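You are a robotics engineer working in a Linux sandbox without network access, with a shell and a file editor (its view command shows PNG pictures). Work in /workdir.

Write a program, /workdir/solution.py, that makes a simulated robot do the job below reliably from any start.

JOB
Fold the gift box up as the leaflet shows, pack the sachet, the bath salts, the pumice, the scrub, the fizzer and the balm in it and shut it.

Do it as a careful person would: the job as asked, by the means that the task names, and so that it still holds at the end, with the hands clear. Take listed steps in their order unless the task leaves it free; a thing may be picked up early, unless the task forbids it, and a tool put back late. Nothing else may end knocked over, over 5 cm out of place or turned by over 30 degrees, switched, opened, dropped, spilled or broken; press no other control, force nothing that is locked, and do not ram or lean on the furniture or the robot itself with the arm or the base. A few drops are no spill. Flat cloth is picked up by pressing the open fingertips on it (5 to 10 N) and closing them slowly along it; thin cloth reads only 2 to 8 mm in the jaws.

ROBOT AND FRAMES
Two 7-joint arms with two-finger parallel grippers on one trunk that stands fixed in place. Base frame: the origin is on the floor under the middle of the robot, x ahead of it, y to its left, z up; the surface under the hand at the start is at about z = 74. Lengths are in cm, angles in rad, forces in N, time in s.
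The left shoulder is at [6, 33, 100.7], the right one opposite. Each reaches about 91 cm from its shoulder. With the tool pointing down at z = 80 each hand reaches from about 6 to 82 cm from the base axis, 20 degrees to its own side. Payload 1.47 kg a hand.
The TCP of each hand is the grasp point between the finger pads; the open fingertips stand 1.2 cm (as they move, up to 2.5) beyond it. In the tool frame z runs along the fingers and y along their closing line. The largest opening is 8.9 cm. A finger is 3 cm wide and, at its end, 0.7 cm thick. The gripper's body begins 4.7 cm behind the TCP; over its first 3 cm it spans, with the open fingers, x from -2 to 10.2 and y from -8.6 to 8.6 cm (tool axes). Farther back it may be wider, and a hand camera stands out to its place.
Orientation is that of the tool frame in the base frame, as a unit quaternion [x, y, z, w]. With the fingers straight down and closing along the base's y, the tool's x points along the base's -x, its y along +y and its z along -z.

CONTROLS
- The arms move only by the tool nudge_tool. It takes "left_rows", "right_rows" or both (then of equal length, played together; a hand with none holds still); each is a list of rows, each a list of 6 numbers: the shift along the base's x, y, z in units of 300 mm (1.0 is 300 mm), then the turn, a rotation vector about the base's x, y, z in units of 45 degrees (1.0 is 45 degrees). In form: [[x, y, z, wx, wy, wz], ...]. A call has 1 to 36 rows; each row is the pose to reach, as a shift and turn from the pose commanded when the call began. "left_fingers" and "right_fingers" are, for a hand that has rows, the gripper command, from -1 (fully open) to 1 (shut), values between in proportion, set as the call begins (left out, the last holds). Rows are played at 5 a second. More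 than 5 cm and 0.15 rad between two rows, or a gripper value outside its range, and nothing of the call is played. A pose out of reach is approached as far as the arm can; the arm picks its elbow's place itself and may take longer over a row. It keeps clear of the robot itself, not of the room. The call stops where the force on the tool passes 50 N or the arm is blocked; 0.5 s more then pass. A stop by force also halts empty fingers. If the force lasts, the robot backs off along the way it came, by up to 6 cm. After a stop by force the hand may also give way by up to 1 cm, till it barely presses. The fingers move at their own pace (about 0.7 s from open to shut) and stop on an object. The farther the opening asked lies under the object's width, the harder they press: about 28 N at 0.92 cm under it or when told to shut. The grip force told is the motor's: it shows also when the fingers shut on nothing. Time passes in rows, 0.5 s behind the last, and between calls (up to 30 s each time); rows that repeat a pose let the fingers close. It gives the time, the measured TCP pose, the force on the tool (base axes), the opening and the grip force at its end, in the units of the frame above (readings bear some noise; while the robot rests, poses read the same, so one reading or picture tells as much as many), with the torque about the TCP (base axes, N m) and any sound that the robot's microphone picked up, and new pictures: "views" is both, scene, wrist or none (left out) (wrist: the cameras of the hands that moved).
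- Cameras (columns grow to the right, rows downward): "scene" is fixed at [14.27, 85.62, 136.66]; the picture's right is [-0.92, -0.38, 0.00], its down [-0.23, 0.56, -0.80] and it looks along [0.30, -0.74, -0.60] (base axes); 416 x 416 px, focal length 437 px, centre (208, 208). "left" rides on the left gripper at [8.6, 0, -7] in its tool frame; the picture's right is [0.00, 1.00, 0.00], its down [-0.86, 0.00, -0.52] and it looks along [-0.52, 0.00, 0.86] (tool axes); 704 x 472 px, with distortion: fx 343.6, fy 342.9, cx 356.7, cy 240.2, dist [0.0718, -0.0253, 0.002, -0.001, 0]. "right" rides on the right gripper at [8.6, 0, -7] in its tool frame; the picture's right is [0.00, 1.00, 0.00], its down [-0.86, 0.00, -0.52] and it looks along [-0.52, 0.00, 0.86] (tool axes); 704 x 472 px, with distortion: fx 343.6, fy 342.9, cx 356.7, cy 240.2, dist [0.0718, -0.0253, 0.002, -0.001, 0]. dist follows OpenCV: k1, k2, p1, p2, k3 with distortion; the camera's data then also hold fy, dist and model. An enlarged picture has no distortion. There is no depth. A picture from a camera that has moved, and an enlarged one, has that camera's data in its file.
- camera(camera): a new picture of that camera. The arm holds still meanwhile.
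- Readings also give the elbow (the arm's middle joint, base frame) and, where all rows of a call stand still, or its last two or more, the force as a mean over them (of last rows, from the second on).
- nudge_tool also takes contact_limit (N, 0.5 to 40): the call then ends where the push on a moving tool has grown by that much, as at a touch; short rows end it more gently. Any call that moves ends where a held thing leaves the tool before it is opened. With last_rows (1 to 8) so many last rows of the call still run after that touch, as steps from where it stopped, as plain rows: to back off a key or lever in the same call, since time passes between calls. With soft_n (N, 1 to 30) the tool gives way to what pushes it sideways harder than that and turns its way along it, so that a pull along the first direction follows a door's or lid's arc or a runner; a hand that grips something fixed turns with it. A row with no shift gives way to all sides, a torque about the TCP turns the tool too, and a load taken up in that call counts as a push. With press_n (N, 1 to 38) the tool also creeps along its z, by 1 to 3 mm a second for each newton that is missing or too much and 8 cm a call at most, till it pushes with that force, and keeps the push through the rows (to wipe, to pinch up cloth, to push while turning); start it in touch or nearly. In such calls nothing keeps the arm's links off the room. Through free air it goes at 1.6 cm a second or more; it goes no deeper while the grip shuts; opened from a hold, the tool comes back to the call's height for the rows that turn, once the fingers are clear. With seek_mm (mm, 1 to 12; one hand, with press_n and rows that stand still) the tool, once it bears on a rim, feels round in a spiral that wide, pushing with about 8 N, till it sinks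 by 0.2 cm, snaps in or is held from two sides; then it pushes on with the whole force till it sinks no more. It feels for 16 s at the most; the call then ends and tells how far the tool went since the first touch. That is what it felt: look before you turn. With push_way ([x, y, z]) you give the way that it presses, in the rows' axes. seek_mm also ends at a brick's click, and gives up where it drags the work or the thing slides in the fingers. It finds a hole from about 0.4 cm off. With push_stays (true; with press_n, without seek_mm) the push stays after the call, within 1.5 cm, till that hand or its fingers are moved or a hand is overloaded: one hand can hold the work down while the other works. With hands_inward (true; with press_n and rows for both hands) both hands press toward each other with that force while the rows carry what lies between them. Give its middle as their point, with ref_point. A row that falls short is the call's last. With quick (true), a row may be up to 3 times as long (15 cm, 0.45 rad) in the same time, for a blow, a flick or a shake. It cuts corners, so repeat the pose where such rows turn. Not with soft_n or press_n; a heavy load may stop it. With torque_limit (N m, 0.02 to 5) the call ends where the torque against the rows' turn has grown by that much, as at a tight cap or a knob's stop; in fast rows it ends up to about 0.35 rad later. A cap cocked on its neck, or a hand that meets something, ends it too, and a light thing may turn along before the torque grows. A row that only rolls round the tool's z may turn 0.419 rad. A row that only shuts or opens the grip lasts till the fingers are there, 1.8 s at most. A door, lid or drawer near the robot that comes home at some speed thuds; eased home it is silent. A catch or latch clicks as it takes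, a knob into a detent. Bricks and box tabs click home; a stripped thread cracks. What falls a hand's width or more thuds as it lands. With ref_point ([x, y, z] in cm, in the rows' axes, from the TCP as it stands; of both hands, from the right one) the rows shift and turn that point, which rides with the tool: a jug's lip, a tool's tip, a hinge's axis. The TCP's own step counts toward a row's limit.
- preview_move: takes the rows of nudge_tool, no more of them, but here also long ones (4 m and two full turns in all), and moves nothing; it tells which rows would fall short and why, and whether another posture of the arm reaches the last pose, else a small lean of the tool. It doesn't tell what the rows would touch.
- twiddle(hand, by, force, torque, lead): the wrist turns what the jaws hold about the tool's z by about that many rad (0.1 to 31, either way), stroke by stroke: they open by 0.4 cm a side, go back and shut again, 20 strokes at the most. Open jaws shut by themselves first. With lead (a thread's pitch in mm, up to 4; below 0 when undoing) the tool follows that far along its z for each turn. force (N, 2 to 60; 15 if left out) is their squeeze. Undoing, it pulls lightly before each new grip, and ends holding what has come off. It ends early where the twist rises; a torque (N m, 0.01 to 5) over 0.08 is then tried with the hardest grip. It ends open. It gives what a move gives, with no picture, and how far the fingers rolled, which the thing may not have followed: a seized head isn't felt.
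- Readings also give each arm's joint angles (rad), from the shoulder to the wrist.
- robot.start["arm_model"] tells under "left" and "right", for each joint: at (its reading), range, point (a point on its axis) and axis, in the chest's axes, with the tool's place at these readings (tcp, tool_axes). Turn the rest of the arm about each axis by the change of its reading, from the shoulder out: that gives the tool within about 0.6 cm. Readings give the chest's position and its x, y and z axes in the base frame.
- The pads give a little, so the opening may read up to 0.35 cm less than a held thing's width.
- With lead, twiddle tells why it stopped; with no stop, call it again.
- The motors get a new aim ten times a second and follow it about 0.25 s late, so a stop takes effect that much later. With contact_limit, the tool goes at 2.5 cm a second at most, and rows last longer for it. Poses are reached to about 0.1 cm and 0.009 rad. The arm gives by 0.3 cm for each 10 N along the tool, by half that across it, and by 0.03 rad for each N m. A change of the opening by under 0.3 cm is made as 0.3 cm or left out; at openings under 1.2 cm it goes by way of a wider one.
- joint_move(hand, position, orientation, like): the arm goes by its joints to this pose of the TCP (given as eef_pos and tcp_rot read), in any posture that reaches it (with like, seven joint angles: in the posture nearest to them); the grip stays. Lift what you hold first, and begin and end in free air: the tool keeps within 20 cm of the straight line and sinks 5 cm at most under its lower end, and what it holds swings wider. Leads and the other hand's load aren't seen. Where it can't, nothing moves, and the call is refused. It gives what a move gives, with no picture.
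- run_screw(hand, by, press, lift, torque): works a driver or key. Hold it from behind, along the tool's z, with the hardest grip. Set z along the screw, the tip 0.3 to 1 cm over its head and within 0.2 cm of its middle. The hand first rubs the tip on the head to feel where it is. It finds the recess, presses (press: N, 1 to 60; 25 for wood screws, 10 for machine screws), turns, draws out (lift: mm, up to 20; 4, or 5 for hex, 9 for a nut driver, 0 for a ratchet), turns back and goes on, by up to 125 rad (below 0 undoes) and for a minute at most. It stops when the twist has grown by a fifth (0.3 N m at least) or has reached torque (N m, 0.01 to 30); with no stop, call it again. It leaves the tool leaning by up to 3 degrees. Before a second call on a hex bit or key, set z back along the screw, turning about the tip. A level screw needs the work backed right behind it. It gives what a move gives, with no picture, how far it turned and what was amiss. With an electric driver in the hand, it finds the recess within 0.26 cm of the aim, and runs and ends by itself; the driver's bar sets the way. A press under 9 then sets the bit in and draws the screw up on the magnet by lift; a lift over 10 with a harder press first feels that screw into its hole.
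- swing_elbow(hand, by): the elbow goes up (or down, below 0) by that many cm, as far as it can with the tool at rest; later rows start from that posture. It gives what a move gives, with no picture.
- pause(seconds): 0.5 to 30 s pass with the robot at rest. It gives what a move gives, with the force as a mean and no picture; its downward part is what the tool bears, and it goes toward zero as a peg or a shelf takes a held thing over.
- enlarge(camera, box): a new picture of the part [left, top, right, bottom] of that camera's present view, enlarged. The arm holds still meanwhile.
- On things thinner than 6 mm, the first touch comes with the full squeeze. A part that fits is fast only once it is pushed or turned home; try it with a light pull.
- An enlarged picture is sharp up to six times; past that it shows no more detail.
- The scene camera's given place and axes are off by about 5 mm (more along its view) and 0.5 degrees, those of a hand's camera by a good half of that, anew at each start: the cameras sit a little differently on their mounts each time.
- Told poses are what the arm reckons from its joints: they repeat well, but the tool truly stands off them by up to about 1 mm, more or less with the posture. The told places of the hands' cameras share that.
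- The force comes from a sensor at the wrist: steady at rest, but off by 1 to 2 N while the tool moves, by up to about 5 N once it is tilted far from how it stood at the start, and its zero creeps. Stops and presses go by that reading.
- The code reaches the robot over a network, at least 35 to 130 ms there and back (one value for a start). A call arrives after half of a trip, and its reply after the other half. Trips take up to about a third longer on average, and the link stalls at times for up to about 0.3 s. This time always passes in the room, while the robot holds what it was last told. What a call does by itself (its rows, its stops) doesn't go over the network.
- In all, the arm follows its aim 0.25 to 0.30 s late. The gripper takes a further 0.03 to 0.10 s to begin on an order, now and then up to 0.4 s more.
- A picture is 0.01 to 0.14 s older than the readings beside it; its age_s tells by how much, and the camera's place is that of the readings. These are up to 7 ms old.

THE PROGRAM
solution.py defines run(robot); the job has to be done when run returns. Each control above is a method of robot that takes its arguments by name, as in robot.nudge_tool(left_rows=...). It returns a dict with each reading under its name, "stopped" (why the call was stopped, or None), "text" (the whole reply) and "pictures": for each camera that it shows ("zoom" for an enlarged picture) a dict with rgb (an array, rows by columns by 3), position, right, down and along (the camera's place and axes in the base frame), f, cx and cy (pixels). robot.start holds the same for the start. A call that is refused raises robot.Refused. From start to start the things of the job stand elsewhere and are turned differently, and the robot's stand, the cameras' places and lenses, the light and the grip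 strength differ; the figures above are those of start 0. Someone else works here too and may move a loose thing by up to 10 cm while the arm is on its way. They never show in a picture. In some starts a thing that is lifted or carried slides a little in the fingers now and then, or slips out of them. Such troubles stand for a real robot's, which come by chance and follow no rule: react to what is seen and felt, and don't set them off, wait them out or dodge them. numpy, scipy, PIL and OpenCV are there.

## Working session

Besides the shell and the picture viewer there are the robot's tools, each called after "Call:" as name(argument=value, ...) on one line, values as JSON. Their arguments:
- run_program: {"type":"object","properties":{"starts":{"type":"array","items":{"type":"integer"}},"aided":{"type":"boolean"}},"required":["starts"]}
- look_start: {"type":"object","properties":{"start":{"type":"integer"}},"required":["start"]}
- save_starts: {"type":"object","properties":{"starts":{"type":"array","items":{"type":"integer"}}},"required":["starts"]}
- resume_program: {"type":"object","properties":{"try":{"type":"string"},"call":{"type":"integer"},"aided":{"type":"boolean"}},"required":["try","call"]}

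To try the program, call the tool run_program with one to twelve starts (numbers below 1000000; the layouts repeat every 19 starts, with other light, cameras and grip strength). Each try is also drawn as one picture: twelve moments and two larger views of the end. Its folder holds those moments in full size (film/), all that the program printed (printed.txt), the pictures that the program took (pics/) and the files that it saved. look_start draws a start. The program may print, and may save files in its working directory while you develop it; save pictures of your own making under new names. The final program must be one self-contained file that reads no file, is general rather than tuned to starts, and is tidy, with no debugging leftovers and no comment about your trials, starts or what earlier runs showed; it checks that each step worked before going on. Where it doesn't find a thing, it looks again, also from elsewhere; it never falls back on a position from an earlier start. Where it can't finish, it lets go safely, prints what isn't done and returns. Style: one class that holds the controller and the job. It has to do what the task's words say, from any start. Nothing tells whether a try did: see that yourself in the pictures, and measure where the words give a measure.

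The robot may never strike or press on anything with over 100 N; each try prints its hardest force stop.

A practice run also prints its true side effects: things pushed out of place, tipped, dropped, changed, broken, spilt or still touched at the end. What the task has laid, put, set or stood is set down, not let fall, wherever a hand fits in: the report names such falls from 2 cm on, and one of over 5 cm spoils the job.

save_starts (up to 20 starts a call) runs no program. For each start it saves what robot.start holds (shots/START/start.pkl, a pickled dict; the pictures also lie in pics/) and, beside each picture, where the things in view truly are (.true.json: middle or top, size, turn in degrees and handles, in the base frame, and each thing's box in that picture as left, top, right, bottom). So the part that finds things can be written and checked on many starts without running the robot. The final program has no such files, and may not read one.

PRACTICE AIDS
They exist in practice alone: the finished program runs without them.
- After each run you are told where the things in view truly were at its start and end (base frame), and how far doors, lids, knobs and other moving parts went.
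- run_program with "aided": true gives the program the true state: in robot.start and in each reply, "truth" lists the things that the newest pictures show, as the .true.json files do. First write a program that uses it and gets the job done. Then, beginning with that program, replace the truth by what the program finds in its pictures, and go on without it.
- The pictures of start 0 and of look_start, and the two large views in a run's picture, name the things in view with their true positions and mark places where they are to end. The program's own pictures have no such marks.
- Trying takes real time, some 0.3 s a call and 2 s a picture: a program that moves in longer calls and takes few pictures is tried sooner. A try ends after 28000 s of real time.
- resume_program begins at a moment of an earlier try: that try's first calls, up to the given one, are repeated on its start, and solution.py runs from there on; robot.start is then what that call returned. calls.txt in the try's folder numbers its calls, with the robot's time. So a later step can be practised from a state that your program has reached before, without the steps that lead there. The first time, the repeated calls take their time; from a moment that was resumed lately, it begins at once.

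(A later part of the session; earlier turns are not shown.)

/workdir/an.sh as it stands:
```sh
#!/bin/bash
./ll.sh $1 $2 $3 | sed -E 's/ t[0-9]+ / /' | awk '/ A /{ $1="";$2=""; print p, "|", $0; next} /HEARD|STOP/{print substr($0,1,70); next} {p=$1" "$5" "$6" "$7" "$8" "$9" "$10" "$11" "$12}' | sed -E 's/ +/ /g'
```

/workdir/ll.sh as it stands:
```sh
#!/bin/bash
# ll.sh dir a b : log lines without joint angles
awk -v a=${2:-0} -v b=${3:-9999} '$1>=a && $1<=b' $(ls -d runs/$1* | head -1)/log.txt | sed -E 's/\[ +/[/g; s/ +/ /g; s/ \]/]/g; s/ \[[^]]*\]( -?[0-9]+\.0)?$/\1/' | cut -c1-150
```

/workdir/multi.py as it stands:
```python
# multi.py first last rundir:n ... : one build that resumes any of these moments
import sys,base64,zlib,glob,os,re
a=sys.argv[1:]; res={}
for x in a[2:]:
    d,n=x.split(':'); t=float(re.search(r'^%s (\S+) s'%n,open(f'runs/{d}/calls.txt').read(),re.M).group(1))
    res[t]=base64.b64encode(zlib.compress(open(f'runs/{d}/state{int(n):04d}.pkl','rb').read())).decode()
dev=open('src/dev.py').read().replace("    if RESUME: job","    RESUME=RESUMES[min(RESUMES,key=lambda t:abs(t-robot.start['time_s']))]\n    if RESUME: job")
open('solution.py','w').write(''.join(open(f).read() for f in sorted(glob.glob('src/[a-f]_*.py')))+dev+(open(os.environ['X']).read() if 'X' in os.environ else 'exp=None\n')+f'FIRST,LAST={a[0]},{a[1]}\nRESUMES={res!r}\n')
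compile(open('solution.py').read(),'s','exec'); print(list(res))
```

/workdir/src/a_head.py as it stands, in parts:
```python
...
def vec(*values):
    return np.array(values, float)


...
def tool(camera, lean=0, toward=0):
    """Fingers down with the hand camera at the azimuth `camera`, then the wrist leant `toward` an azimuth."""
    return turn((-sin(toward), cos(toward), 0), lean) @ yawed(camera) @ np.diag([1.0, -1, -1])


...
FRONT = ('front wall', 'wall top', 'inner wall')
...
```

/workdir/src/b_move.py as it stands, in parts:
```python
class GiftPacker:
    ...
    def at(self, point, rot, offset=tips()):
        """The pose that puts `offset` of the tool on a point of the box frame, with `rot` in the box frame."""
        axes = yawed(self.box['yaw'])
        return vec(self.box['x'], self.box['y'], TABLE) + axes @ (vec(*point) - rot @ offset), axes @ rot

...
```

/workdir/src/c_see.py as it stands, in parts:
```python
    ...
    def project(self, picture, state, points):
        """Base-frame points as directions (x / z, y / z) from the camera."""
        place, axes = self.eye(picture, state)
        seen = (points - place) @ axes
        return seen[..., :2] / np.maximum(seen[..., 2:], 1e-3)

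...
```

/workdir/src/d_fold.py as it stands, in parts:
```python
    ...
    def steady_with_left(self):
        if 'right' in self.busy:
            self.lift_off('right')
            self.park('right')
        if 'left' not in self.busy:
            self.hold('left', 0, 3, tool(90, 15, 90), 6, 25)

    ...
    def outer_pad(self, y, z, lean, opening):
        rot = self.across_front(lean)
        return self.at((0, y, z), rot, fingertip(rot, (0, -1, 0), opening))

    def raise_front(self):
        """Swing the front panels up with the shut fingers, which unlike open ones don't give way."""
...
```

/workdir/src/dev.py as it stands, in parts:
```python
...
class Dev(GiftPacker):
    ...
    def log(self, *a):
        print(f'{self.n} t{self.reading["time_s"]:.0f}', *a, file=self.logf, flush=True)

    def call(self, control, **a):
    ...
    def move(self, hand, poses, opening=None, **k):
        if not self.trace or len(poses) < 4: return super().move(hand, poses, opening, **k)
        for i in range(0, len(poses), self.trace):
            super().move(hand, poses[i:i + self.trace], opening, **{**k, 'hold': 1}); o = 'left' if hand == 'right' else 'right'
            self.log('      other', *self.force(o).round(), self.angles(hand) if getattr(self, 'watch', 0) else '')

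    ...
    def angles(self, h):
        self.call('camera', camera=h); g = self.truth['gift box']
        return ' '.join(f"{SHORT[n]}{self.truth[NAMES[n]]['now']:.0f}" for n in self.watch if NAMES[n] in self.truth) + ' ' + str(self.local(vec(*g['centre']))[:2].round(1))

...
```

```bash
cd /workdir && n=$(grep "== packing the sachet" runs/067_start204/log.txt | head -1 | cut -d' ' -f1); awk -v a=$n '$1>=a-12' runs/067_start204/log.txt | sed -E 's/\[ +/[/g; s/ +/ /g' | cut -c1-170 | head -70; cat runs/067_start204/printed.txt | head -8 | cut -c1-250
```

```text
475 t770 . move r [-0.45 -35.2 30.13] [0.8 -0.1 -0.8] 8.89 g0 [-0.8 -1.1 0.8 2.3 0.9 1.3 -0.5] -14.0
476 t774 . move r [-7.67 -5.61 18.68] [1. -0.2 -0.4] 8.89 g0 [-0.8 -0.9 1.5 1.9 0.9 1.2 0.2] -12.0
477 t775 . move r [-7.67 -5.61 18.68] [1. -0.2 -0.4] 8.89 g0 [-0.8 -0.9 1.5 1.9 0.9 1.2 0.2] -12.0
479 t776 . move r [-7.67 -5.61 18.68] [1. -0.2 -0.4] 8.89 g0 [-0.8 -0.9 1.5 1.9 0.9 1.2 0.2] -12.0
480 t779 . move r [11.6 -36.55 23.51] [0.6 -0.3 -0.6] 8.89 g0 [-0.9 -0.6 1.1 2.4 0.9 0.7 -0.6] -18.0
481 t780 . tuck_elbow r [11.58 -36.58 23.52] [0.9 0. -0.9] 8.89 g0 [-1.1 -1. 1.2 2.3 1.3 1. -0.8] -10.0
481 t780 SWING 37 [-0.41, -9.89, 118.29]
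482 t782 . move r [11.62 -36.7 23.51] [0.8 0. -0.8] 8.89 g0 [-1.1 -1. 1.2 2.3 1.3 1. -0.8] -10.0
484 t783 . move r [11.62 -36.68 23.51] [0.8 -0.2 -0.8] 8.89 g0 [-1.1 -1. 1.2 2.3 1.3 1. -0.8] -10.0
485 t785 . move r [-14.55 -39.81 23.28] [0.8 -0.2 -0.5] 8.89 g0 [-0.5 -1.4 0.7 2.7 0.8 1.6 -0.5] -16.0
486 t786 . move r [-14.55 -39.79 23.29] [0.7 -0.1 -0.8] 8.89 g0 [-0.6 -1.4 0.7 2.7 0.8 1.6 -0.5] -15.0
487 t786 sight bath salts [38.7 -36.5] e [0. 0.] 0
487 t786 sight scrub [30.3 -38.7] e [-0. -0.4] 0
487 t786 == packing the sachet
487 t786 grip [17. 0. -3.]
488 t787 . move r [-14.54 -39.8 23.29] [0.7 -0.1 -0.8] 8.89 g0 [-0.6 -1.4 0.7 2.7 0.8 1.6 -0.5] -15.0
489 t788 . move r [-15.46 -41.12 11.62] [0.9 -0.1 -0.7] 6.19 g0 [-0.6 -1.3 1. 2.8 0.9 1.5 -0.6] -14.0
490 t789 . move r [-15.44 -41.12 11.64] [1. -0.2 -0.8] 6.19 g0 [-0.6 -1.3 1. 2.8 0.9 1.5 -0.6] -14.0
491 t790 . move r [-15.44 -41.11 11.64] [1. -0.2 -0.8] 6.19 g0 [-0.6 -1.3 1. 2.8 0.9 1.5 -0.6] -14.0
492 t790 sight sachet [26.6 -21.1] e [0. -0.] 0
493 t792 . move r [-15.27 -41.15 4.08] [0.9 -0.2 -0.6] 6.19 g0 [-0.4 -0.8 1.1 2.9 0.9 1. -0.4] -21.0
494 t795 . move r [-15.29 -41.16 1.11] [0.8 -0.4 -1. ] 6.19 g0 [-0.2 -0.4 0.9 3. 0.7 0.6 -0.2] -27.0
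495 t797 . move r [-15.29 -41.16 1.13] [0.6 -0.3 -0.7] 3.53 g3 [-0.2 -0.4 0.9 3. 0.7 0.6 -0.2] -27.0
496 t798 . move r [-15.31 -41.16 1.14] [0.7 -0.4 -0.5] 3.31 g7 [-0.2 -0.4 0.9 3. 0.7 0.6 -0.2] -27.0
497 t800 . move r [-15.29 -41.16 1.15] [0.7 -0.4 -0.8] 3.19 g14 [-0.2 -0.4 0.9 3. 0.7 0.6 -0.2] -27.0
498 t801 . move r [-15.27 -41.17 4.38] [1.2 -0.2 -0.9] 3.19 g13 [-0.2 -0.6 0.8 3. 0.6 0.8 -0.2] -27.0
499 t805 . move r [-0.01 -13.93 4.45] [0.6 0.3 -1. ] 3.19 g13 [0.1 0.6 0.8 1.9 -0.5 0.9 1.2] -28.0
500 t806 . tuck_elbow r [0.02 -13.92 4.49] [0.2 -0.3 -0.5] 3.19 g13 [-0.2 1.1 1.3 1.9 -1.1 1.2 1.5] -34.0
500 t806 SWING -27 [32.7, -34.2, 113.81]
501 t808 . move r [-0.03 -13.96 7.15] [0.9 -0.6 -1. ] 3.19 g13 [-0.3 1. 1.4 1.8 -1. 1.3 1.4] -34.0
502 t808 look47 r 23/35 41.77 20.08 0.1 e(-0.2 0.1 0.1) fwr90 wt90/81 iw90/98 bw23/26 l23/19 fl52/55 nw92 nfe82/90 nbe103 nwg101 fw89 ffe81/90 fbe89 fwg101
502 t808 slot [0.2 -2.5]
503 t811 . move r [0.22 -2.5 3.43] [0.9 -0.2 -0.8] 3.19 g14 [0.2 1.2 1.2 1.4 -1.1 1.3 1.5] -23.0
504 t813 STOP stopped in row 2 (right hand): the force on the tool changed by as much as was asked; the commanded pose now l
504 t813 . move r [0.18 -2.47 0.84] [0.8 -0.7 -0.3] 3.19 g13 [0.2 1.2 1.2 1.4 -1.1 1.3 1.5] -23.0
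505 t814 . move r [0.18 -2.47 0.84] [0.7 -0.7 -0.8] 4.1 g0 [0.2 1.2 1.2 1.4 -1.1 1.3 1.5] -23.0
506 t816 . move r [0.57 -2.48 8.83] [0.7 -0.4 -0.7] 4.1 g0 [0.2 1.1 1.3 1.4 -1. 1.4 1.4] -23.0
507 t818 . move r [0.58 -2.44 12.81] [0.7 -0.5 -1.1] 4.1 g0 [0.2 1.1 1.3 1.3 -1. 1.5 1.4] -23.0
508 t819 . move r [0.57 -2.44 12.82] [0.6 -0.5 -1. ] 4.1 g0 [0.2 1.1 1.3 1.3 -1. 1.5 1.4] -23.0
509 t819 sight sachet [42.2 17.6] e [0.1 0. ] 0
509 t819 == packing the bath salts
509 t819 grip [7. 0. 0.]
510 t820 . move r [0.57 -2.44 12.82] [0.7 -0.5 -1. ] 4.1 g0 [0.2 1.1 1.3 1.3 -1. 1.5 1.4] -23.0
511 t822 STOP stopped in row 8 (right hand): the arm was blocked (forearm on something outside); the commanded pose is now t
511 t822 . move r [-1.76 -25.6 12.67] [1. -0.5 -0.5] 5.4 g0 [-0.8 1. 1.7 2.2 -1. 1.3 1.3] -46.0
512 t824 . move l [0.24 21.88 34.59] [-0.5 0.2 -0.3] 3.0 g0 [0.1 -0.6 -0.3 2.2 -0.1 1.2 -0.1]
513 t825 . let_go l [0.27 21.81 38.59] [-0.4 0.2 -0. ] 3.0 g0 [0.1 -0.6 -0.3 2.1 -0.1 1.3 -0.1]
514 t826 . move l [0.22 21.78 39.56] [-0.3 0.3 -0.2] 3.0 g0 [0.1 -0.6 -0.3 2.1 -0.1 1.4 -0.1]
515 t828 . move r [-1.58 -25.63 16.64] [0.9 -0.3 -1.1] 5.4 g0 [-0.8 0.9 1.8 2.1 -0.9 1.4 1.3] -46.0
516 t829 . let_go r [-1.62 -25.63 20.67] [1.1 -0.5 -0.6] 5.4 g0 [-0.8 0.9 1.9 2.1 -0.8 1.5 1.2] -45.0
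517 t830 . move r [-1.62 -25.67 21.64] [0.9 -0.4 -0.8] 5.4 g0 [-0.8 0.9 1.9 2. -0.8 1.5 1.2] -45.0
518 t831 . move l [0.22 21.79 39.56] [-0.2 0.2 -0.1] 3.0 g0 [0.1 -0.6 -0.3 2.1 -0.1 1.4 -0.1]
519 t832 . move l [1.16 22.06 30.67] [-0.4 0.3 -0.3] 3.0 g0 [0.1 -0.6 -0.3 2.3 -0.1 1.1 -0.1]
520 t833 . move l [1.17 22.04 30.67] [-0.3 0.3 -0.2] 3.0 g0 [0.1 -0.6 -0.3 2.3 -0.1 1.1 -0.1]
521 t834 . move r [-1.64 -25.66 21.62] [0.8 -0.4 -0.8] 5.4 g0 [-0.8 0.9 1.9 2.1 -0.8 1.5 1.2] -45.0
522 t835 . move r [6.41 -18.72 18.61] [0.6 -0.2 -1.1] 5.4 g0 [-0.5 0.9 1.6 1.8 -0.9 1.3 1.2] -40.0
523 t836 . tuck_elbow r [6.4 -18.73 18.62] [0.7 -0.2 -1. ] 5.4 g0 [-0.5 0.9 1.6 1.8 -0.9 1.3 1.2] -40.0
523 t836 SWING -58 [28.91, -40.21, 118.3]
524 t837 . move r [6.4 -18.74 18.63] [0.8 -0.3 -1. ] 5.4 g0 [-0.5 0.9 1.6 1.8 -0.9 1.3 1.2] -40.0
526 t837 look48 lr 409/441 41.89 20.05 -0.1 e(-0.1 0.1 -0.1) fwr89 wt90/81 iw90/98 bw24/26 l23/19 fl52/55 nw92 nfe82/90 nbe103 nwg101 fw88 ffe81/90 fbe89 fwg100
526 t837 grip [7. 0. 0.]
527 t838 . move r [6.35 -18.7 18.62] [0.8 -0.3 -0.9] 5.4 g0 [-0.5 0.9 1.6 1.8 -0.9 1.3 1.2] -40.0
528 t840 STOP stopped in row 4 (right hand): the arm was blocked (forearm on something outside); the commanded pose is now t
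528 t840 . move r [4.52 -25.12 17.48] [0.7 -0.4 -1.1] 5.4 g0 [-0.8 0.9 1.7 2. -0.8 1.2 1.1] -45.0
529 t841 . move l [-0.03 22.04 34.54] [-0.5 0.2 -0.2] 3.0 g0 [0.1 -0.6 -0.3 2.2 -0.1 1.2 -0.1]
530 t843 . let_go l [-0. 22.04 38.52] [-0.4 0.2 0. ] 3.0 g0 [0.1 -0.6 -0.3 2.1 -0.1 1.3 -0.1]
531 t844 . move l [-0.02 22.03 39.53] [-0.3 -0. -0.1] 3.0 g0 [0.1 -0.6 -0.3 2.1 -0.1 1.4 -0.1]
532 t845 . move r [4.42 -25.56 21.5 ] [0.9 -0.3 -1.2] 5.4 g0 [-0.8 0.8 1.8 2. -0.8 1.3 1.1] -45.0
533 t847 . let_go r [4.47 -25.61 25.51] [0.7 -0.4 -0.8] 5.4 g0 [-0.8 0.8 1.8 1.9 -0.7 1.4 1.1] -45.0
534 t848 . move r [4.44 -25.57 26.42] [1.1 -0.5 -1. ] 5.4 g0 [-0.8 0.8 1.8 1.9 -0.7 1.4 1.1] -44.0
the near wall: the edge of the near wall slipped off the pad
packing the bath salts: stopped in row 8 (right hand): the arm was blocked (forearm on something outside); the commanded pose is now the measured one
packing the bath salts: stopped in row 4 (right hand): the arm was blocked (forearm on something outside); the commanded pose is now the measured one
packing the bath salts: stopped in row 4 (right hand): the arm was blocked (forearm on something outside); the commanded pose is now the measured one
packing the bath salts: stopped in row 4 (right hand): the arm was blocked (forearm on something outside); the commanded pose is now the measured one
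packing the bath salts: stopped in row 4 (right hand): the arm was blocked (forearm on something outside); the commanded pose is now the measured one
run > pack_all > ensure > ensure RuntimeError('packing the bath salts has failed')
```

```bash
cd /workdir && python3 - <<'E'
import cv2,numpy as np,glob
f=cv2.imread('runs/067_start198/free.png'); f=cv2.resize(f,None,fx=4,fy=4,interpolation=cv2.INTER_NEAREST)
fs=sorted(glob.glob('runs/067_start198/pics/*.png')); print(fs[:8])
ims=[cv2.resize(cv2.imread(p),(600,440)) for p in (fs[1],fs[4],fs[5],fs[6],fs[3])]
row1=np.hstack([f,ims[0],ims[1]]); row2=np.hstack(ims[2:5])
cv2.imwrite('v/a.png',cv2.resize(np.vstack([row1,row2]),None,fx=.75,fy=.75,interpolation=cv2.INTER_AREA))
E
head -c 1500 shots/8/*.true.json 2>/dev/null | head -5; ls shots | head -30
```

```text
['runs/067_start198/pics/000_left.png', 'runs/067_start198/pics/000_right.png', 'runs/067_start198/pics/000_scene.png', 'runs/067_start198/pics/009_right.png', 'runs/067_start198/pics/011_left.png', 'runs/067_start198/pics/013_left.png', 'runs/067_start198/pics/016_left.png', 'runs/067_start198/pics/026_right.png']
0
1
10
11
12
13
14
15
16
17
18
2
3
4
5
6
7
8
9
```

View /workdir/v/a.png

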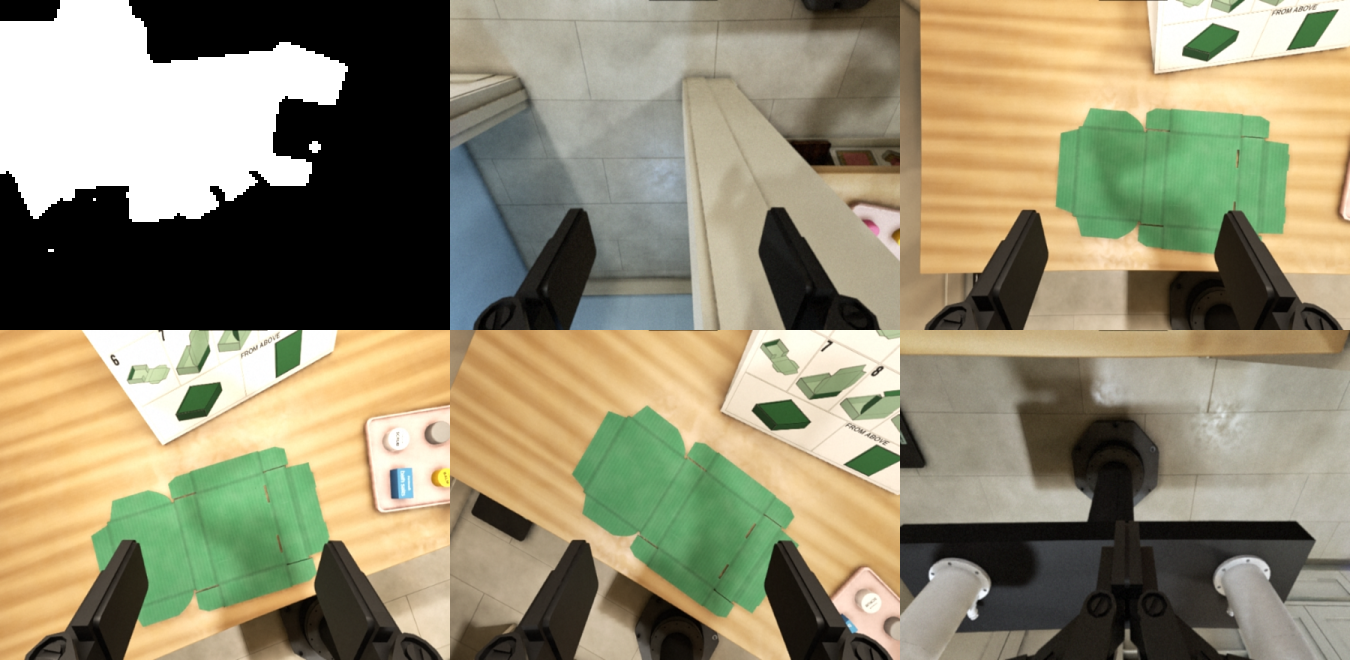

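```bash
cd /workdir && for r in 068 069 070; do echo "#### $r"; ./an.sh $r | tail -19; done
```

```text
#### 068
300 [0.1 -6.6 5.13] [-2. -4.5 4.8] 4.2 g2 | 30 fwr91 wt34 iw44
302 [0.09 -6.46 4.76] [-1.2 -3.4 4.4] 4.17 g1 | 20 fwr91 wt45 iw45
304 [0.08 -6.39 4.44] [-0.8 -4.3 4.4] 4.2 g3 | 10 fwr91 wt52 iw47
306 [0.21 -6.44 4.46] [-3. -10.9 12.3] 4.17 g0 | 0 fwr91 wt52 iw53
308 STOP stopped in row 3 (right hand): the held thing left the tool; 
309 [0.2 -6.44 3.29] [0.7 -2.4 6.1] 4.29 g2 | 0 fwr91 wt55 iw67
311 [0.21 -6.46 2.53] [0.8 -2.7 6.9] 4.32 g4 | 0 fwr91 wt56 iw77
313 STOP stopped in row 3 (right hand): the held thing left the tool; 
314 [0.01 -6.56 1.5] [-1.3 1.4 -0.6] 4.23 g2 | 0 fwr88 wt55 iw78
316 [0.05 -6.9 1.54] [-2. -0.3 -0.3] 3.48 g6 | 0 fwr88 wt39 iw104
318 [0.15 -8. 1.5] [-3. -9.1 -0.2] 0.93 g24 | 0 fwr91 wt58 iw122
320 [0.18 -8.06 1.63] [-3.5 -10.4 2.1] 1.11 g28 | -6 fwr91 wt59 iw120
322 [0.34 -8.09 1.62] [-1.6 -14.8 3.4] 1.47 g27 | -12 fwr91 wt60 iw120
324 [0.31 -7.85 1.5] [2.5 -1.9 -4.4] 0.93 g24 | -1 fwr90 wt60 iw120
326 [0.31 -7.85 1.5] [-4.5 -9.1 13.5] 0.93 g24 | fwr90 wt60 iw120
328 [0.31 -7.93 1.45] [-6. -12.2 13.9] 1.17 g28 | -6 fwr91 wt60 iw119
330 [0.37 -8.05 1.28] [-5.6 -20.6 15.6] 1.68 g27 | -12 fwr91 wt60 iw119
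332 [0.41 -7.8 1.16] [0.5 -6.3 6.7] 0.93 g24 | -1 fwr90 wt60 iw119
334 [0.41 -7.79 1.16] [-1.9 -8.8 14.1] 0.93 g25 | fwr90 wt60 iw119
#### 069
306 [0.15 -6.6 5.44] [-0.4 -3.9 5.6] 4.11 g5 | 30 fwr92 wt47 iw30
308 [0.17 -6.45 5.15] [0.2 -3.5 6.] 4.0 g2 | 20 fwr91 wt50 iw39
310 [0.2 -6.34 4.88] [0.2 -3.6 7.] 4.07 g3 | 10 fwr91 wt46 iw54
312 [0.22 -6.33 4.51] [-0.4 -5.2 7.5] 4.05 g2 | 0 fwr91 wt48 iw64
314 STOP stopped in row 3 (right hand): the held thing left the tool; 
315 [0.19 -6.39 3.48] [0.7 -2.5 7.3] 4.11 g2 | 0 fwr91 wt50 iw80
317 [0.23 -6.41 2.86] [2.3 -2.9 8.5] 4.2 g4 | 0 fwr91 wt50 iw88
319 [0.13 -6.35 1.74] [0.4 -2. 5.9] 4.36 g2 | 0 fwr91 wt50 iw98
321 STOP stopped in row 3 (right hand): the held thing left the tool; 
322 [0.05 -6.74 1.54] [1.8 -0.6 -0.7] 3.28 g2 | 0 fwr89 wt46 iw100
324 [0.11 -7.84 1.51] [-3. -8.9 1.5] 0.92 g28 | 0 fwr91 wt58 iw122
326 [0.17 -7.86 1.66] [-3. -8.9 3.] 1.08 g28 | -6 fwr91 wt59 iw120
328 [0.37 -7.83 1.6] [-4.1 -12.8 4.2] 1.36 g27 | -12 fwr91 wt60 iw119
330 [0.15 -7.79 1.52] [6. 1.7 -3.] 0.92 g28 | -1 fwr90 wt60 iw120
332 [0.15 -7.78 1.53] [-1.3 -4.3 11.8] 0.92 g28 | fwr90 wt60 iw120
334 [0.18 -7.81 1.49] [-7.7 -11.4 16.6] 0.99 g28 | -6 fwr90 wt60 iw119
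336 [0.47 -7.82 1.36] [-7.1 -16.2 17.7] 1.47 g27 | -12 fwr91 wt61 iw119
338 [0.45 -7.64 1.26] [7.9 1.1 8.5] 0.97 g27 | -1 fwr90 wt60 iw119
340 [0.44 -7.64 1.26] [4.1 -1.4 14.] 0.97 g27 | fwr90 wt60 iw119
#### 070
292 [-0.11 -14.18 5.83] [0.3 -0.2 0.] 0.0 g23 | fwr46 wt17 iw8 nw87 fw83
295 [0.01 -11.29 5.21] [0.7 -1.1 0.3] 4.97 g0 | 50 fwr72 wt18 iw8 nw87 fw82
297 [-0.08 -9.57 5.47] [0.5 -1.3 -0.1] 4.97 g0 | 60 fwr81 wt18 iw8 nw87 fw82
299 [-0.01 -6.98 6.1] [1. -2.3 0.5] 4.97 g0 | 60 fwr90 wt25 iw12 nw87 fw82
301 [-0.09 -6.69 5.83] [-0.7 -2.7 2.7] 4.6 g0 | 50 fwr91 wt34 iw16 nw87 fw82
303 [-0.09 -6.52 5.61] [-1. -2.9 3.] 4.6 g1 | 42 fwr91 wt41 iw18 nw87 fw82
305 [-0.1 -6.35 5.46] [-0.1 -2.4 2.9] 4.6 g0 | 35 fwr91 wt47 iw18 nw87 fw82
307 [-0.08 -6.38 5.23] [0.5 0.3 4.5] 4.24 g2 | 30 fwr91 wt54 iw19 nw87 fw82
309 [-0.12 -6.33 4.87] [0. -1.4 4.2] 4.2 g1 | 20 fwr91 wt65 iw19 nw87 fw82
311 [-0.1 -6.21 4.48] [0. -0.7 4.4] 4.24 g1 | 10 fwr91 wt75 iw19 nw87 fw82
313 [0.15 -6.3 4.58] [-3.4 -9.1 11.3] 4.16 g0 | 0 fwr91 wt81 iw16 nw87 fw82
315 [-0.17 -6.3 3.23] [0.6 1.3 3.5] 4.24 g1 | 0 fwr91 wt98 iw18 nw87 fw82
317 [-0.11 -6.22 2.57] [0.2 0.4 4.6] 4.24 g0 | 0 fwr91 wt98 iw26 nw87 fw82
319 [-0.16 -6.26 1.73] [0.2 0.9 3.7] 4.24 g1 | 0 fwr90 wt98 iw35 nw87 fw82
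321 [-0.1 -6.68 1.66] [0.6 0. 2.1] 3.28 g4 | 0 fwr90 wt98 iw46 nw87 fw82
323 [-0.05 -7.28 1.63] [-0.7 -0.5 2.5] 2.2 g24 | 0 fwr89 wt95 iw64 nw87 fw82
```

```bash
cd /workdir && for d in runs/0[4-6]*; do n=$(grep -m1 "== the front wall" $d/log.txt 2>/dev/null | cut -d' ' -f1); [ -z "$n" ] && continue; echo "## $d  clicks: $(awk -v a=$n '$1>=a && $1<a+60' $d/log.txt | grep -c 'HEARD.*click')"; awk -v a=$n '$1>=a-1 && $1<a+60' $d/log.txt | grep look | head -4 | cut -d' ' -f1,4,9- | cut -c1-150; done 2>/dev/null | tail -70
```

```text
## runs/050_start18  clicks: 0
194 r e(-0.0 0.1 0.3) nw92 nfe83 nbe98 fw86 ffe80 fbe88
197 r e(0.0 0.2 0.2) nw92 nfe82 nbe98 fw86 ffe80 fbe88
205 r e(-0.0 0.1 0.4) wt11/15 iw10/5 nw92 nfe82 nbe98 fw86 ffe80 fbe88
230 r e(-0.1 0.1 -0.4) fwr53 wt65/55 iw49/60 nw91 nfe82/87 nbe98 fw86 ffe80/85 fbe88
## runs/052_start18  clicks: 0
233 r e(-0.2 0.2 -0.4) fwr52 wt65/55 iw49/60 nw90 nfe83/87 nbe98 fw86 ffe80/85 fbe88
253 r e(-0.1 0.2 -0.1) fwr90 wt90/70 iw90/108 nw90 nfe83/90 nbe98 fw88 ffe81/90 fbe89
260 r e(-0.0 0.0 -0.0) fwr89 wt90/70 iw90/108 nw90 nfe83/90 nbe98 fw88 ffe81/90 fbe89
266 l e(0.0 -0.0 -0.1) fwr89 wt90/70 iw90/108 nw90 nfe83/90 nbe98 fw88 ffe81/90 fbe89
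## runs/057_start1  clicks: 0
252 r e(-0.1 0.1 -0.1) nw88 nfe84 nbe90 fw86 ffe79 fbe89
255 r e(-0.2 0.0 -0.1) nw88 nfe84 nbe90 fw86 ffe78 fbe89
263 r e(-0.1 0.0 0.2) wt11/14 iw11/5 nw89 nfe84 nbe90 fw86 ffe79 fbe89
284 lr e(-0.1 0.1 -0.3) fwr-0/48 wt11/49 iw11/15 nw88 nfe84 nbe91 fw85 ffe79/83 fbe89
## runs/061_start1  clicks: 0
228 r e(-0.0 0.0 0.4) nw91 nfe84 nbe91 fw86 ffe79 fbe87
229 r e(-0.0 0.0 0.4) nw91 nfe84 nbe91 fw86 ffe79 fbe87
232 r e(-0.1 0.0 0.4) nw91 nfe84 nbe91 fw86 ffe79 fbe87
240 r e(-0.1 0.1 -0.3) wt11/15 iw11/4 nw91 nfe84 nbe91 fw86 ffe80 fbe87
## runs/061_start13  clicks: 1
179 r e(-0.1 0.1 -0.1) nw92 nfe82 nbe88 fw87 ffe79 fbe89
182 r e(0.0 0.1 -0.3) nw92 nfe81 nbe88 fw87 ffe79 fbe89
190 r e(0.0 0.0 0.1) wt12/16 iw12/5 nw92 nfe82 nbe88 fw86 ffe80 fbe89
225 lr e(-0.0 0.1 -0.1) fwr89 wt89/82 iw90/97 nw91 nfe82/90 nbe89 fw88 ffe80/90 fbe89
## runs/061_start18  clicks: 1
155 r e(-0.1 0.1 0.3) nw92 nfe84 nbe91 fw87 ffe81 fbe87
158 r e(-0.1 0.1 0.2) nw92 nfe84 nbe91 fw87 ffe81 fbe87
166 r e(-0.1 0.1 0.5) wt11/9 iw12 nw92 nfe84 nbe91 fw87 ffe82 fbe87
196 r e(-0.1 0.1 0.3) fwr90 wt90/80 iw90/98 nw91 nfe85/90 nbe91 fw88 ffe82/90 fbe88
## runs/066_start1  clicks: 1
233 r e(-0.0 0.1 0.4) nw91 nfe84 nbe91 fw86 ffe79 fbe87
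241 r e(-0.1 0.0 -0.2) wt11/16 iw10/4 nw91 nfe84 nbe91 fw86 ffe80 fbe87
272 r e(-0.1 0.1 -0.6) fwr90 wt90/80 iw90/99 nw91 nfe84/90 nbe91 fw88 ffe80/90 fbe87
## runs/067_start190  clicks: 0
267 r e(-0.1 0.1 -0.3) nw94 nfe84 nbe89 fw86 ffe81 fbe85
271 r e(-0.1 0.3 -0.3) nw94 nfe84 nbe89 fw86 ffe81 fbe85
279 r e(0.0 0.2 0.7) wt12/6 iw13/19 nw94 nfe83 nbe89 fw86 ffe81 fbe85
## runs/067_start191  clicks: 0
272 r e(-0.1 0.1 -0.3) nw87 nfe84 nbe92 fw87 ffe79 fbe88
273 r e(-0.1 0.1 -0.3) nw87 nfe84 nbe92 fw87 ffe79 fbe88
277 r e(-0.2 0.1 -0.3) nw87 nfe84 nbe92 fw87 ffe79 fbe88
285 r e(-0.2 0.1 0.1) wt12/16 iw11/5 nw87 nfe84 nbe92 fw87 ffe79 fbe88
## runs/067_start193  clicks: 1
274 r e(-0.1 0.1 -0.0) nw93 nfe83 nbe88 fw87 ffe79 fbe89
278 r e(-0.2 0.1 -0.0) nw93 nfe83 nbe88 fw86 ffe80 fbe89
286 r e(0.0 -0.0 0.3) wt11/15 iw10/5 nw93 nfe83 nbe88 fw86 ffe80 fbe89
318 r e(-0.0 0.1 -0.1) fwr67/90 wt50/80 iw15/99 nw92 nfe83/90 nbe88 fw88 ffe80/90 fbe90
## runs/067_start195  clicks: 0
259 r e(-0.1 0.2 0.3) nw93 nfe82 nbe87 fw87 ffe80 fbe87
263 r e(-0.1 0.2 0.3) nw93 nfe82 nbe87 fw87 ffe81 fbe87
272 r e(0.0 0.3 0.2) iw2 nw93 nfe82 nbe87 fw87 ffe80 fbe87
287 lr e(-0.0 0.1 -0.0) iw2 nw92 nfe82 nbe88 fw87 ffe81 fbe87
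## runs/067_start204  clicks: 1
285 r e(-0.1 0.1 0.2) nw92 nfe83 nbe102 fw86 ffe79 fbe88
289 r e(-0.0 -0.0 0.1) nw92 nfe82 nbe102 fw86 ffe80 fbe88
297 r e(0.0 0.0 0.2) wt10 iw11 nw92 nfe82 nbe102 fw86 ffe80 fbe88
331 r e(-0.1 0.1 -0.1) fwr90 wt90/80 iw90/99 nw91 nfe82/90 nbe102 fw88 ffe80/90 fbe89
```

```bash
cd /workdir && ls -d runs/06[89]* runs/070*; grep -h look runs/070*/log.txt | cut -c1-160; grep -h look runs/069*/log.txt | cut -c1-160; grep -h look runs/068*/log.txt | cut -c1-160; ./an.sh 069 | head -12; ./an.sh 068 | head -14
```

```text
runs/068_start190
runs/069_start191
runs/070_start193
278 t461 look0 r 46/58 48.37 24.18 -1.0 e(-0.1 0.1 -0.0) nw93 nfe83 nbe88 fw86 ffe80 fbe89
286 t476 look1 r 41/51 48.55 24.36 -0.7 e(-0.0 0.1 0.3) wt12/14 iw10/6 nw93 nfe83 nbe88 fw86 ffe80 fbe89
277 t439 look0 r 51/64 59.31 24.88 -1.3 e(-0.2 0.1 -0.3) nw87 nfe84 nbe92 fw87 ffe79 fbe88
285 t454 look1 r 41/51 59.52 25.13 -1.0 e(-0.1 0.1 0.0) wt11/16 iw10/5 nw87 nfe84 nbe92 fw87 ffe79 fbe88
271 t435 look0 r 45/61 39.88 15.77 -12.2 e(-0.1 0.3 -0.2) nw94 nfe84 nbe89 fw86 ffe81 fbe85
279 t450 look1 r 44/57 40.11 15.98 -12.3 e(0.0 0.3 -0.3) wt11/6 iw12/17 nw94 nfe83 nbe89 fw86 ffe81 fbe85
291 [-0.03 -14.14 5.77] [0.3 0.1 -0.4] 0.0 g21 | fwr48 wt18 iw7
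294 [0.03 -11.25 5.25] [0.6 -1.6 0.6] 4.99 g0 | 50 fwr76 wt19 iw7
296 [0. -9.57 5.44] [0. -1.1 -0.5] 4.95 g0 | 60 fwr85 wt19 iw7
298 [0.1 -7.25 6.] [-1. -5.7 0.5] 5.04 g1 | 60 fwr91 wt29 iw11
300 [0.13 -6.93 5.95] [-1.8 -5.2 3.7] 4.69 g2 | 50 fwr92 wt36 iw15
302 [0.13 -6.69 5.68] [-1.3 -5.1 2.8] 4.64 g2 | 42 fwr92 wt45 iw17
304 [0.18 -6.47 5.64] [0.1 -4.2 4.2] 4.64 g2 | 35 fwr92 wt45 iw23
306 [0.15 -6.6 5.44] [-0.4 -3.9 5.6] 4.11 g5 | 30 fwr92 wt47 iw30
308 [0.17 -6.45 5.15] [0.2 -3.5 6.] 4.0 g2 | 20 fwr91 wt50 iw39
310 [0.2 -6.34 4.88] [0.2 -3.6 7.] 4.07 g3 | 10 fwr91 wt46 iw54
312 [0.22 -6.33 4.51] [-0.4 -5.2 7.5] 4.05 g2 | 0 fwr91 wt48 iw64
314 STOP stopped in row 3 (right hand): the held thing left the tool; 
285 [-0.03 -14.22 5.76] [-0.1 0.1 -1.1] 0.0 g20 | fwr47 wt9 iw19
288 [0.02 -11.25 5.2] [-0.1 -0.8 -0.8] 4.95 g0 | 50 fwr75 wt10 iw20
290 [0.05 -9.67 5.44] [-1. -1.4 -0.1] 5.01 g0 | 60 fwr82 wt10 iw20
292 [0.04 -7.09 6.05] [-0.4 -3.4 -0.2] 5.01 g1 | 60 fwr90 wt15 iw26
294 [0.07 -6.95 5.72] [-1.1 -4.9 0.9] 4.56 g1 | 50 fwr91 wt20 iw34
296 [0.07 -6.69 5.51] [-0.1 -5. 2.] 4.59 g2 | 42 fwr91 wt25 iw39
298 [0.09 -6.52 5.29] [-1.8 -5.7 2.6] 4.59 g2 | 35 fwr91 wt31 iw41
300 [0.1 -6.6 5.13] [-2. -4.5 4.8] 4.2 g2 | 30 fwr91 wt34 iw44
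302 [0.09 -6.46 4.76] [-1.2 -3.4 4.4] 4.17 g1 | 20 fwr91 wt45 iw45
304 [0.08 -6.39 4.44] [-0.8 -4.3 4.4] 4.2 g3 | 10 fwr91 wt52 iw47
306 [0.21 -6.44 4.46] [-3. -10.9 12.3] 4.17 g0 | 0 fwr91 wt52 iw53
308 STOP stopped in row 3 (right hand): the held thing left the tool; 
309 [0.2 -6.44 3.29] [0.7 -2.4 6.1] 4.29 g2 | 0 fwr91 wt55 iw67
311 [0.21 -6.46 2.53] [0.8 -2.7 6.9] 4.32 g4 | 0 fwr91 wt56 iw77
```

```bash
cd /workdir && cat > x.py <<'E'
def exp(s):
    s.watch=FRONT+('near wall','far wall','near front ear','far front ear'); s.clicks=0; s.steady_with_left()
    s.log('   A',s.angles('right'))
    s.raise_front()
    def go(y,z,lean,o,cmd=None,**k):
        s.move('right',[s.outer_pad(y,z,lean,o)],o if cmd is None else cmd,step=0.7,**k); s.log('   A',lean,s.angles('right'))
    def zoom():
        p=s.call('camera',camera='scene')['pictures']['scene']; p['camera']='scene'
        c=s.project({k:np.asarray(v) if k!='camera' else v for k,v in p.items()},{},s.at((0,-7,3),tool(0),vec(0,0,0))[0])*p['f']+208
        s.call('enlarge',camera='scene',box=[int(c[0]-55),int(c[1]-45),int(c[0]+55),int(c[1]+45)])
    s.log('   A',s.angles('right'))
    s.move('right', [s.outer_pad(-16, 4, 45, 5)], 5, hold=3)
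    for p in ((-13, 3.4, 50), (-11, 3.4, 60), (-8.3, 4, 60)): go(*p,5)
    for lean in (50,42,35): go(-8.3,4,lean,4.6)
    for lean in (30,20,10): go(-8.4,3.9,lean,4.2)
    zoom()
E
X=x.py python3 multi.py 9 9 067_start190:267 067_start191:273 067_start193:274
```

```text
[431.3, 435.2, 457.0]
```

Call:
resume_program(try="067_start191", call=273, aided=true)

```text
start 191: the program ran to its end; ended at 482 s after 42 calls; force stops 0; side effects: gift box is still touched; gift box front is still touched; gift box inner is still touched; picture: runs/071_start191/film.png
truly, at the start (base frame, cm): gift box middle [67.9, 23.4, 74.1], turned 38.0 degrees; sachet middle [58.6, -13.4, 75.6], turned 65.0 degrees; gift box inside top [67.8, 23.6, 74.3], turned 38.0 degrees; bath salts middle [78.1, -14.5, 75.7], turned 56.0 degrees; pumice middle [66.2, -17.9, 75.5], turned 61.0 degrees; scrub middle [74.0, -22.0, 75.6], turned 53.0 degrees; fizzer middle [62.8, -5.8, 75.6], turned 61.0 degrees; balm middle [70.5, -10.2, 75.4], turned 71.0 degrees; gift box left back ear middle [51.9, 24.2, 74.1], turned to 0.0 degrees (shut 90.0, open 0.0); gift box left side middle [58.4, 16.0, 74.1], turned to 0.0 degrees (shut 90.0, open 0.0); gift box left lid wing middle [46.2, 33.0, 74.1], turned to 0.0 degrees (shut 90.0, open 0.0); gift box left front ear middle [65.1, 7.5, 74.1], turned to -0.0 degrees (shut 90.0, open 0.0); gift box back wall middle [61.3, 31.7, 74.1], turned to -0.0 degrees (shut 90.0, open 0.0); gift box lid middle [55.1, 39.6, 74.1], turned to -0.0 degrees (shut 90.0, open 0.0); gift box front wall middle [74.4, 15.1, 74.1], turned to -0.0 degrees (shut 90.0, open 0.0); gift box lid flap middle [49.2, 47.2, 74.1], turned to 0.0 degrees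 (shut 90.0, open 0.0)
truly, at the end (base frame, cm): gift box middle [59.7, 25.1, 74.1], turned -1.0 degrees; sachet middle [58.6, -13.4, 75.6], turned 65.0 degrees; gift box inside top [59.7, 25.2, 74.3], turned -1.0 degrees; bath salts middle [78.1, -14.5, 75.7], turned 56.0 degrees; pumice middle [66.2, -17.9, 75.5], turned 61.0 degrees; scrub middle [74.0, -22.0, 75.6], turned 53.0 degrees; fizzer middle [62.8, -5.8, 75.6], turned 61.0 degrees; balm middle [70.5, -10.2, 75.4], turned 71.0 degrees; gift box wall top middle [59.6, 17.2, 79.2], turned to 42.5 degrees (shut 90.0, open 0.0); gift box inner wall middle [59.6, 19.8, 78.8], turned to 62.0 degrees (shut 90.0, open 0.0); gift box front wall middle [59.6, 17.0, 76.6], turned to 91.0 degrees (shut 90.0, open 0.0); gift box back wall middle [59.9, 35.7, 74.2], turned to 0.0 degrees (shut 90.0, open 0.0); gift box left front ear middle [52.6, 17.9, 76.8], turned to 99.6 degrees (shut 90.0, open 0.0); gift box left back ear middle [52.7, 32.9, 76.8], turned to 92.9 degrees (shut 90.0, open 0.0); gift box right back ear middle [67.2, 32.8, 76.9], turned to 89.2 degrees (shut 90.0, open 0.0); gift box right front ear middle [66.7, 17.4, 76.9], turned to 95.4 degrees (shut 90.0, open 0.0)
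truly, parts that move: gift box left back ear turns from 90 (shut) to 0 (open) degrees: 0 at the start, 0 to 92.9 on the way, 92.9 at the end; gift box left side turns from 90 (shut) to 0 (open) degrees: 0 at the start, 0 to 87.3 on the way, 85.1 at the end; gift box left lid wing turns from 90 (shut) to 0 (open) degrees: 0 at the start, 0 to 0 on the way, 0 at the end; gift box left front ear turns from 90 (shut) to 0 (open) degrees: -0 at the start, -0 to 112.3 on the way, 99.6 at the end; gift box back wall turns from 90 (shut) to 0 (open) degrees: -0 at the start, -0 to -0 on the way, 0 at the end; gift box lid turns from 90 (shut) to 0 (open) degrees: -0 at the start, -0 to -0 on the way, -0 at the end; gift box front wall turns from 90 (shut) to 0 (open) degrees: -0 at the start, -0 to 91.6 on the way, 91 at the end; gift box lid flap turns from 90 (shut) to 0 (open) degrees: 0 at the start, 0 to 0 on the way, 0 at the end
done 315 481.9
```

```bash
cd /workdir && ./an.sh 071 | tail -14; ls runs/071_start191/pics | grep png | tail -8; python3 - <<'E'
import cv2,numpy as np,glob
fs=sorted(glob.glob('runs/071_start191/pics/*.png'))
z=[f for f in fs if 'zoom' in f][-1]; r=[f for f in fs if 'right' in f]
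ims=[cv2.resize(cv2.imread(p),(660,480)) for p in (z,r[-1],r[-5],r[-8])]
cv2.imwrite('v/a.png',np.vstack([np.hstack(ims[:2]),np.hstack(ims[2:])]))
E
```

```text
 | fwr-0 wt0 iw-0 nw87 fw86 nfe85 ffe79
292 [0.02 -14.22 5.8] [0.3 0.1 -0.3] 0.0 g21 | fwr47 wt17 iw7 nw86 fw82 nfe86 ffe81
295 [0.09 -11.2 5.25] [-0.1 -1.4 0.7] 4.99 g0 | 50 fwr76 wt19 iw7 nw86 fw80 nfe88 ffe87
297 [0.09 -9.58 5.49] [-0.5 -1. -0.1] 4.99 g0 | 60 fwr85 wt19 iw7 nw86 fw80 nfe89 ffe88
299 [0.12 -7.24 6.02] [-1.7 -5.1 1.] 5.04 g2 | 60 fwr91 wt29 iw11 nw86 fw80 nfe96 ffe94
301 [0.15 -7.06 5.8] [-0.6 -5.6 2.] 4.44 g2 | 50 fwr92 wt38 iw15 nw85 fw80 nfe109 ffe97
303 [0.18 -6.76 5.64] [-1.4 -6. 2.9] 4.49 g3 | 42 fwr92 wt45 iw17 nw85 fw80 nfe112 ffe98
305 [0.18 -6.58 5.64] [-0.5 -5.5 4.6] 4.51 g3 | 35 fwr92 wt45 iw22 nw85 fw81 nfe112 ffe98
307 STOP stopped in row 2 (right hand): the held thing left the tool; 
308 [0.21 -6.64 5.21] [0.5 -3.9 6.5] 4.07 g2 | 30 fwr91 wt45 iw37 nw85 fw81 nfe107 ffe97
310 [0.25 -6.47 4.97] [1.4 -2.9 7.5] 4.16 g2 | 20 fwr91 wt46 iw47 nw85 fw82 nfe104 ffe97
312 [0.28 -6.36 4.69] [1.5 -2.3 8.6] 4.2 g2 | 10 fwr91 wt42 iw62 nw85 fw83 nfe100 ffe96
347_right.png
349_right.png
351_right.png
354_right.png
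356_right.png
358_right.png
359_scene.png
360_zoom.png
```

View /workdir/v/a.png

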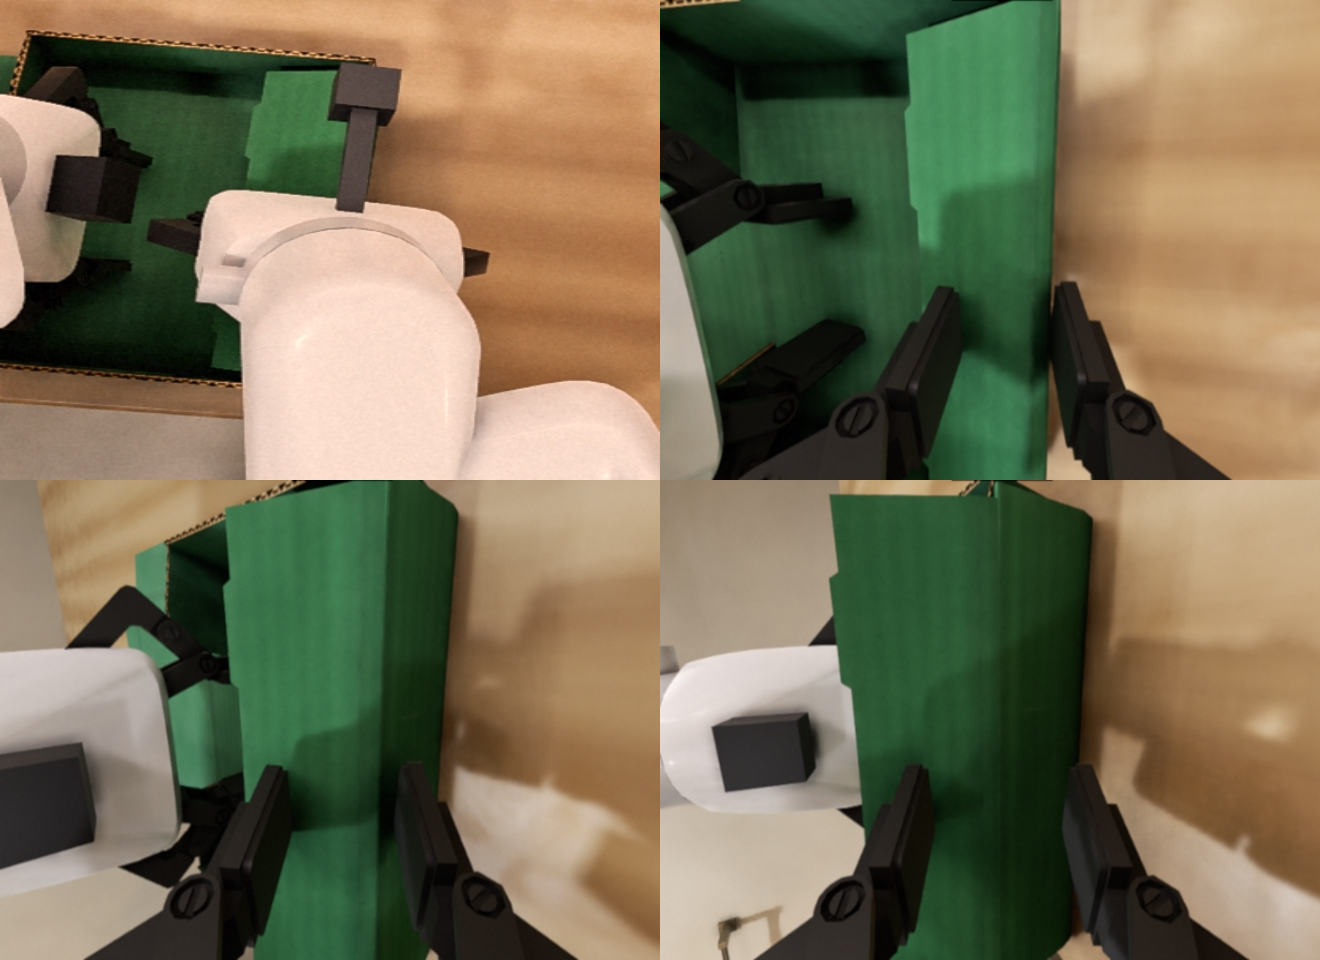

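```bash
cd /workdir && cat > x.py <<'E'
def exp(s):
    s.watch=FRONT+('near wall','far wall','near front ear','far front ear'); s.clicks=0; s.steady_with_left()
    s.raise_front()
    def go(y,z,lean,o,cmd=None,**k):
        s.move('right',[s.outer_pad(y,z,lean,o)],o if cmd is None else cmd,step=0.7,**k); s.log('   A',lean,s.angles('right'))
    o=2.6
    s.move('right', [s.outer_pad(-16, 4, 50, o)], o, hold=3)
    for p in ((-11, 4.3, 60), (-8.7, 4.4, 60)): go(*p,o)
    for z,lean in ((4.3,55), (4.15,45), (4.0,38), (3.6,34), (3.1,30), (2.5,20), (2.0,10), (1.5,0)): go(-8.4,z,lean,o)
    go(-8.4,1.5,0,2.0,0,hold=4)
    for _ in range(5):
        for lean in (8, -1):
            s.move('right', [s.outer_pad(-8.35, 1.5, lean, s.reading['right_opening'])], hold=2); s.log('   A',lean,s.angles('right'))
        if s.clicks>=2: break
E
X=x.py python3 multi.py 9 9 067_start190:267 067_start191:273 067_start193:274
```

```text
[431.3, 435.2, 457.0]
```

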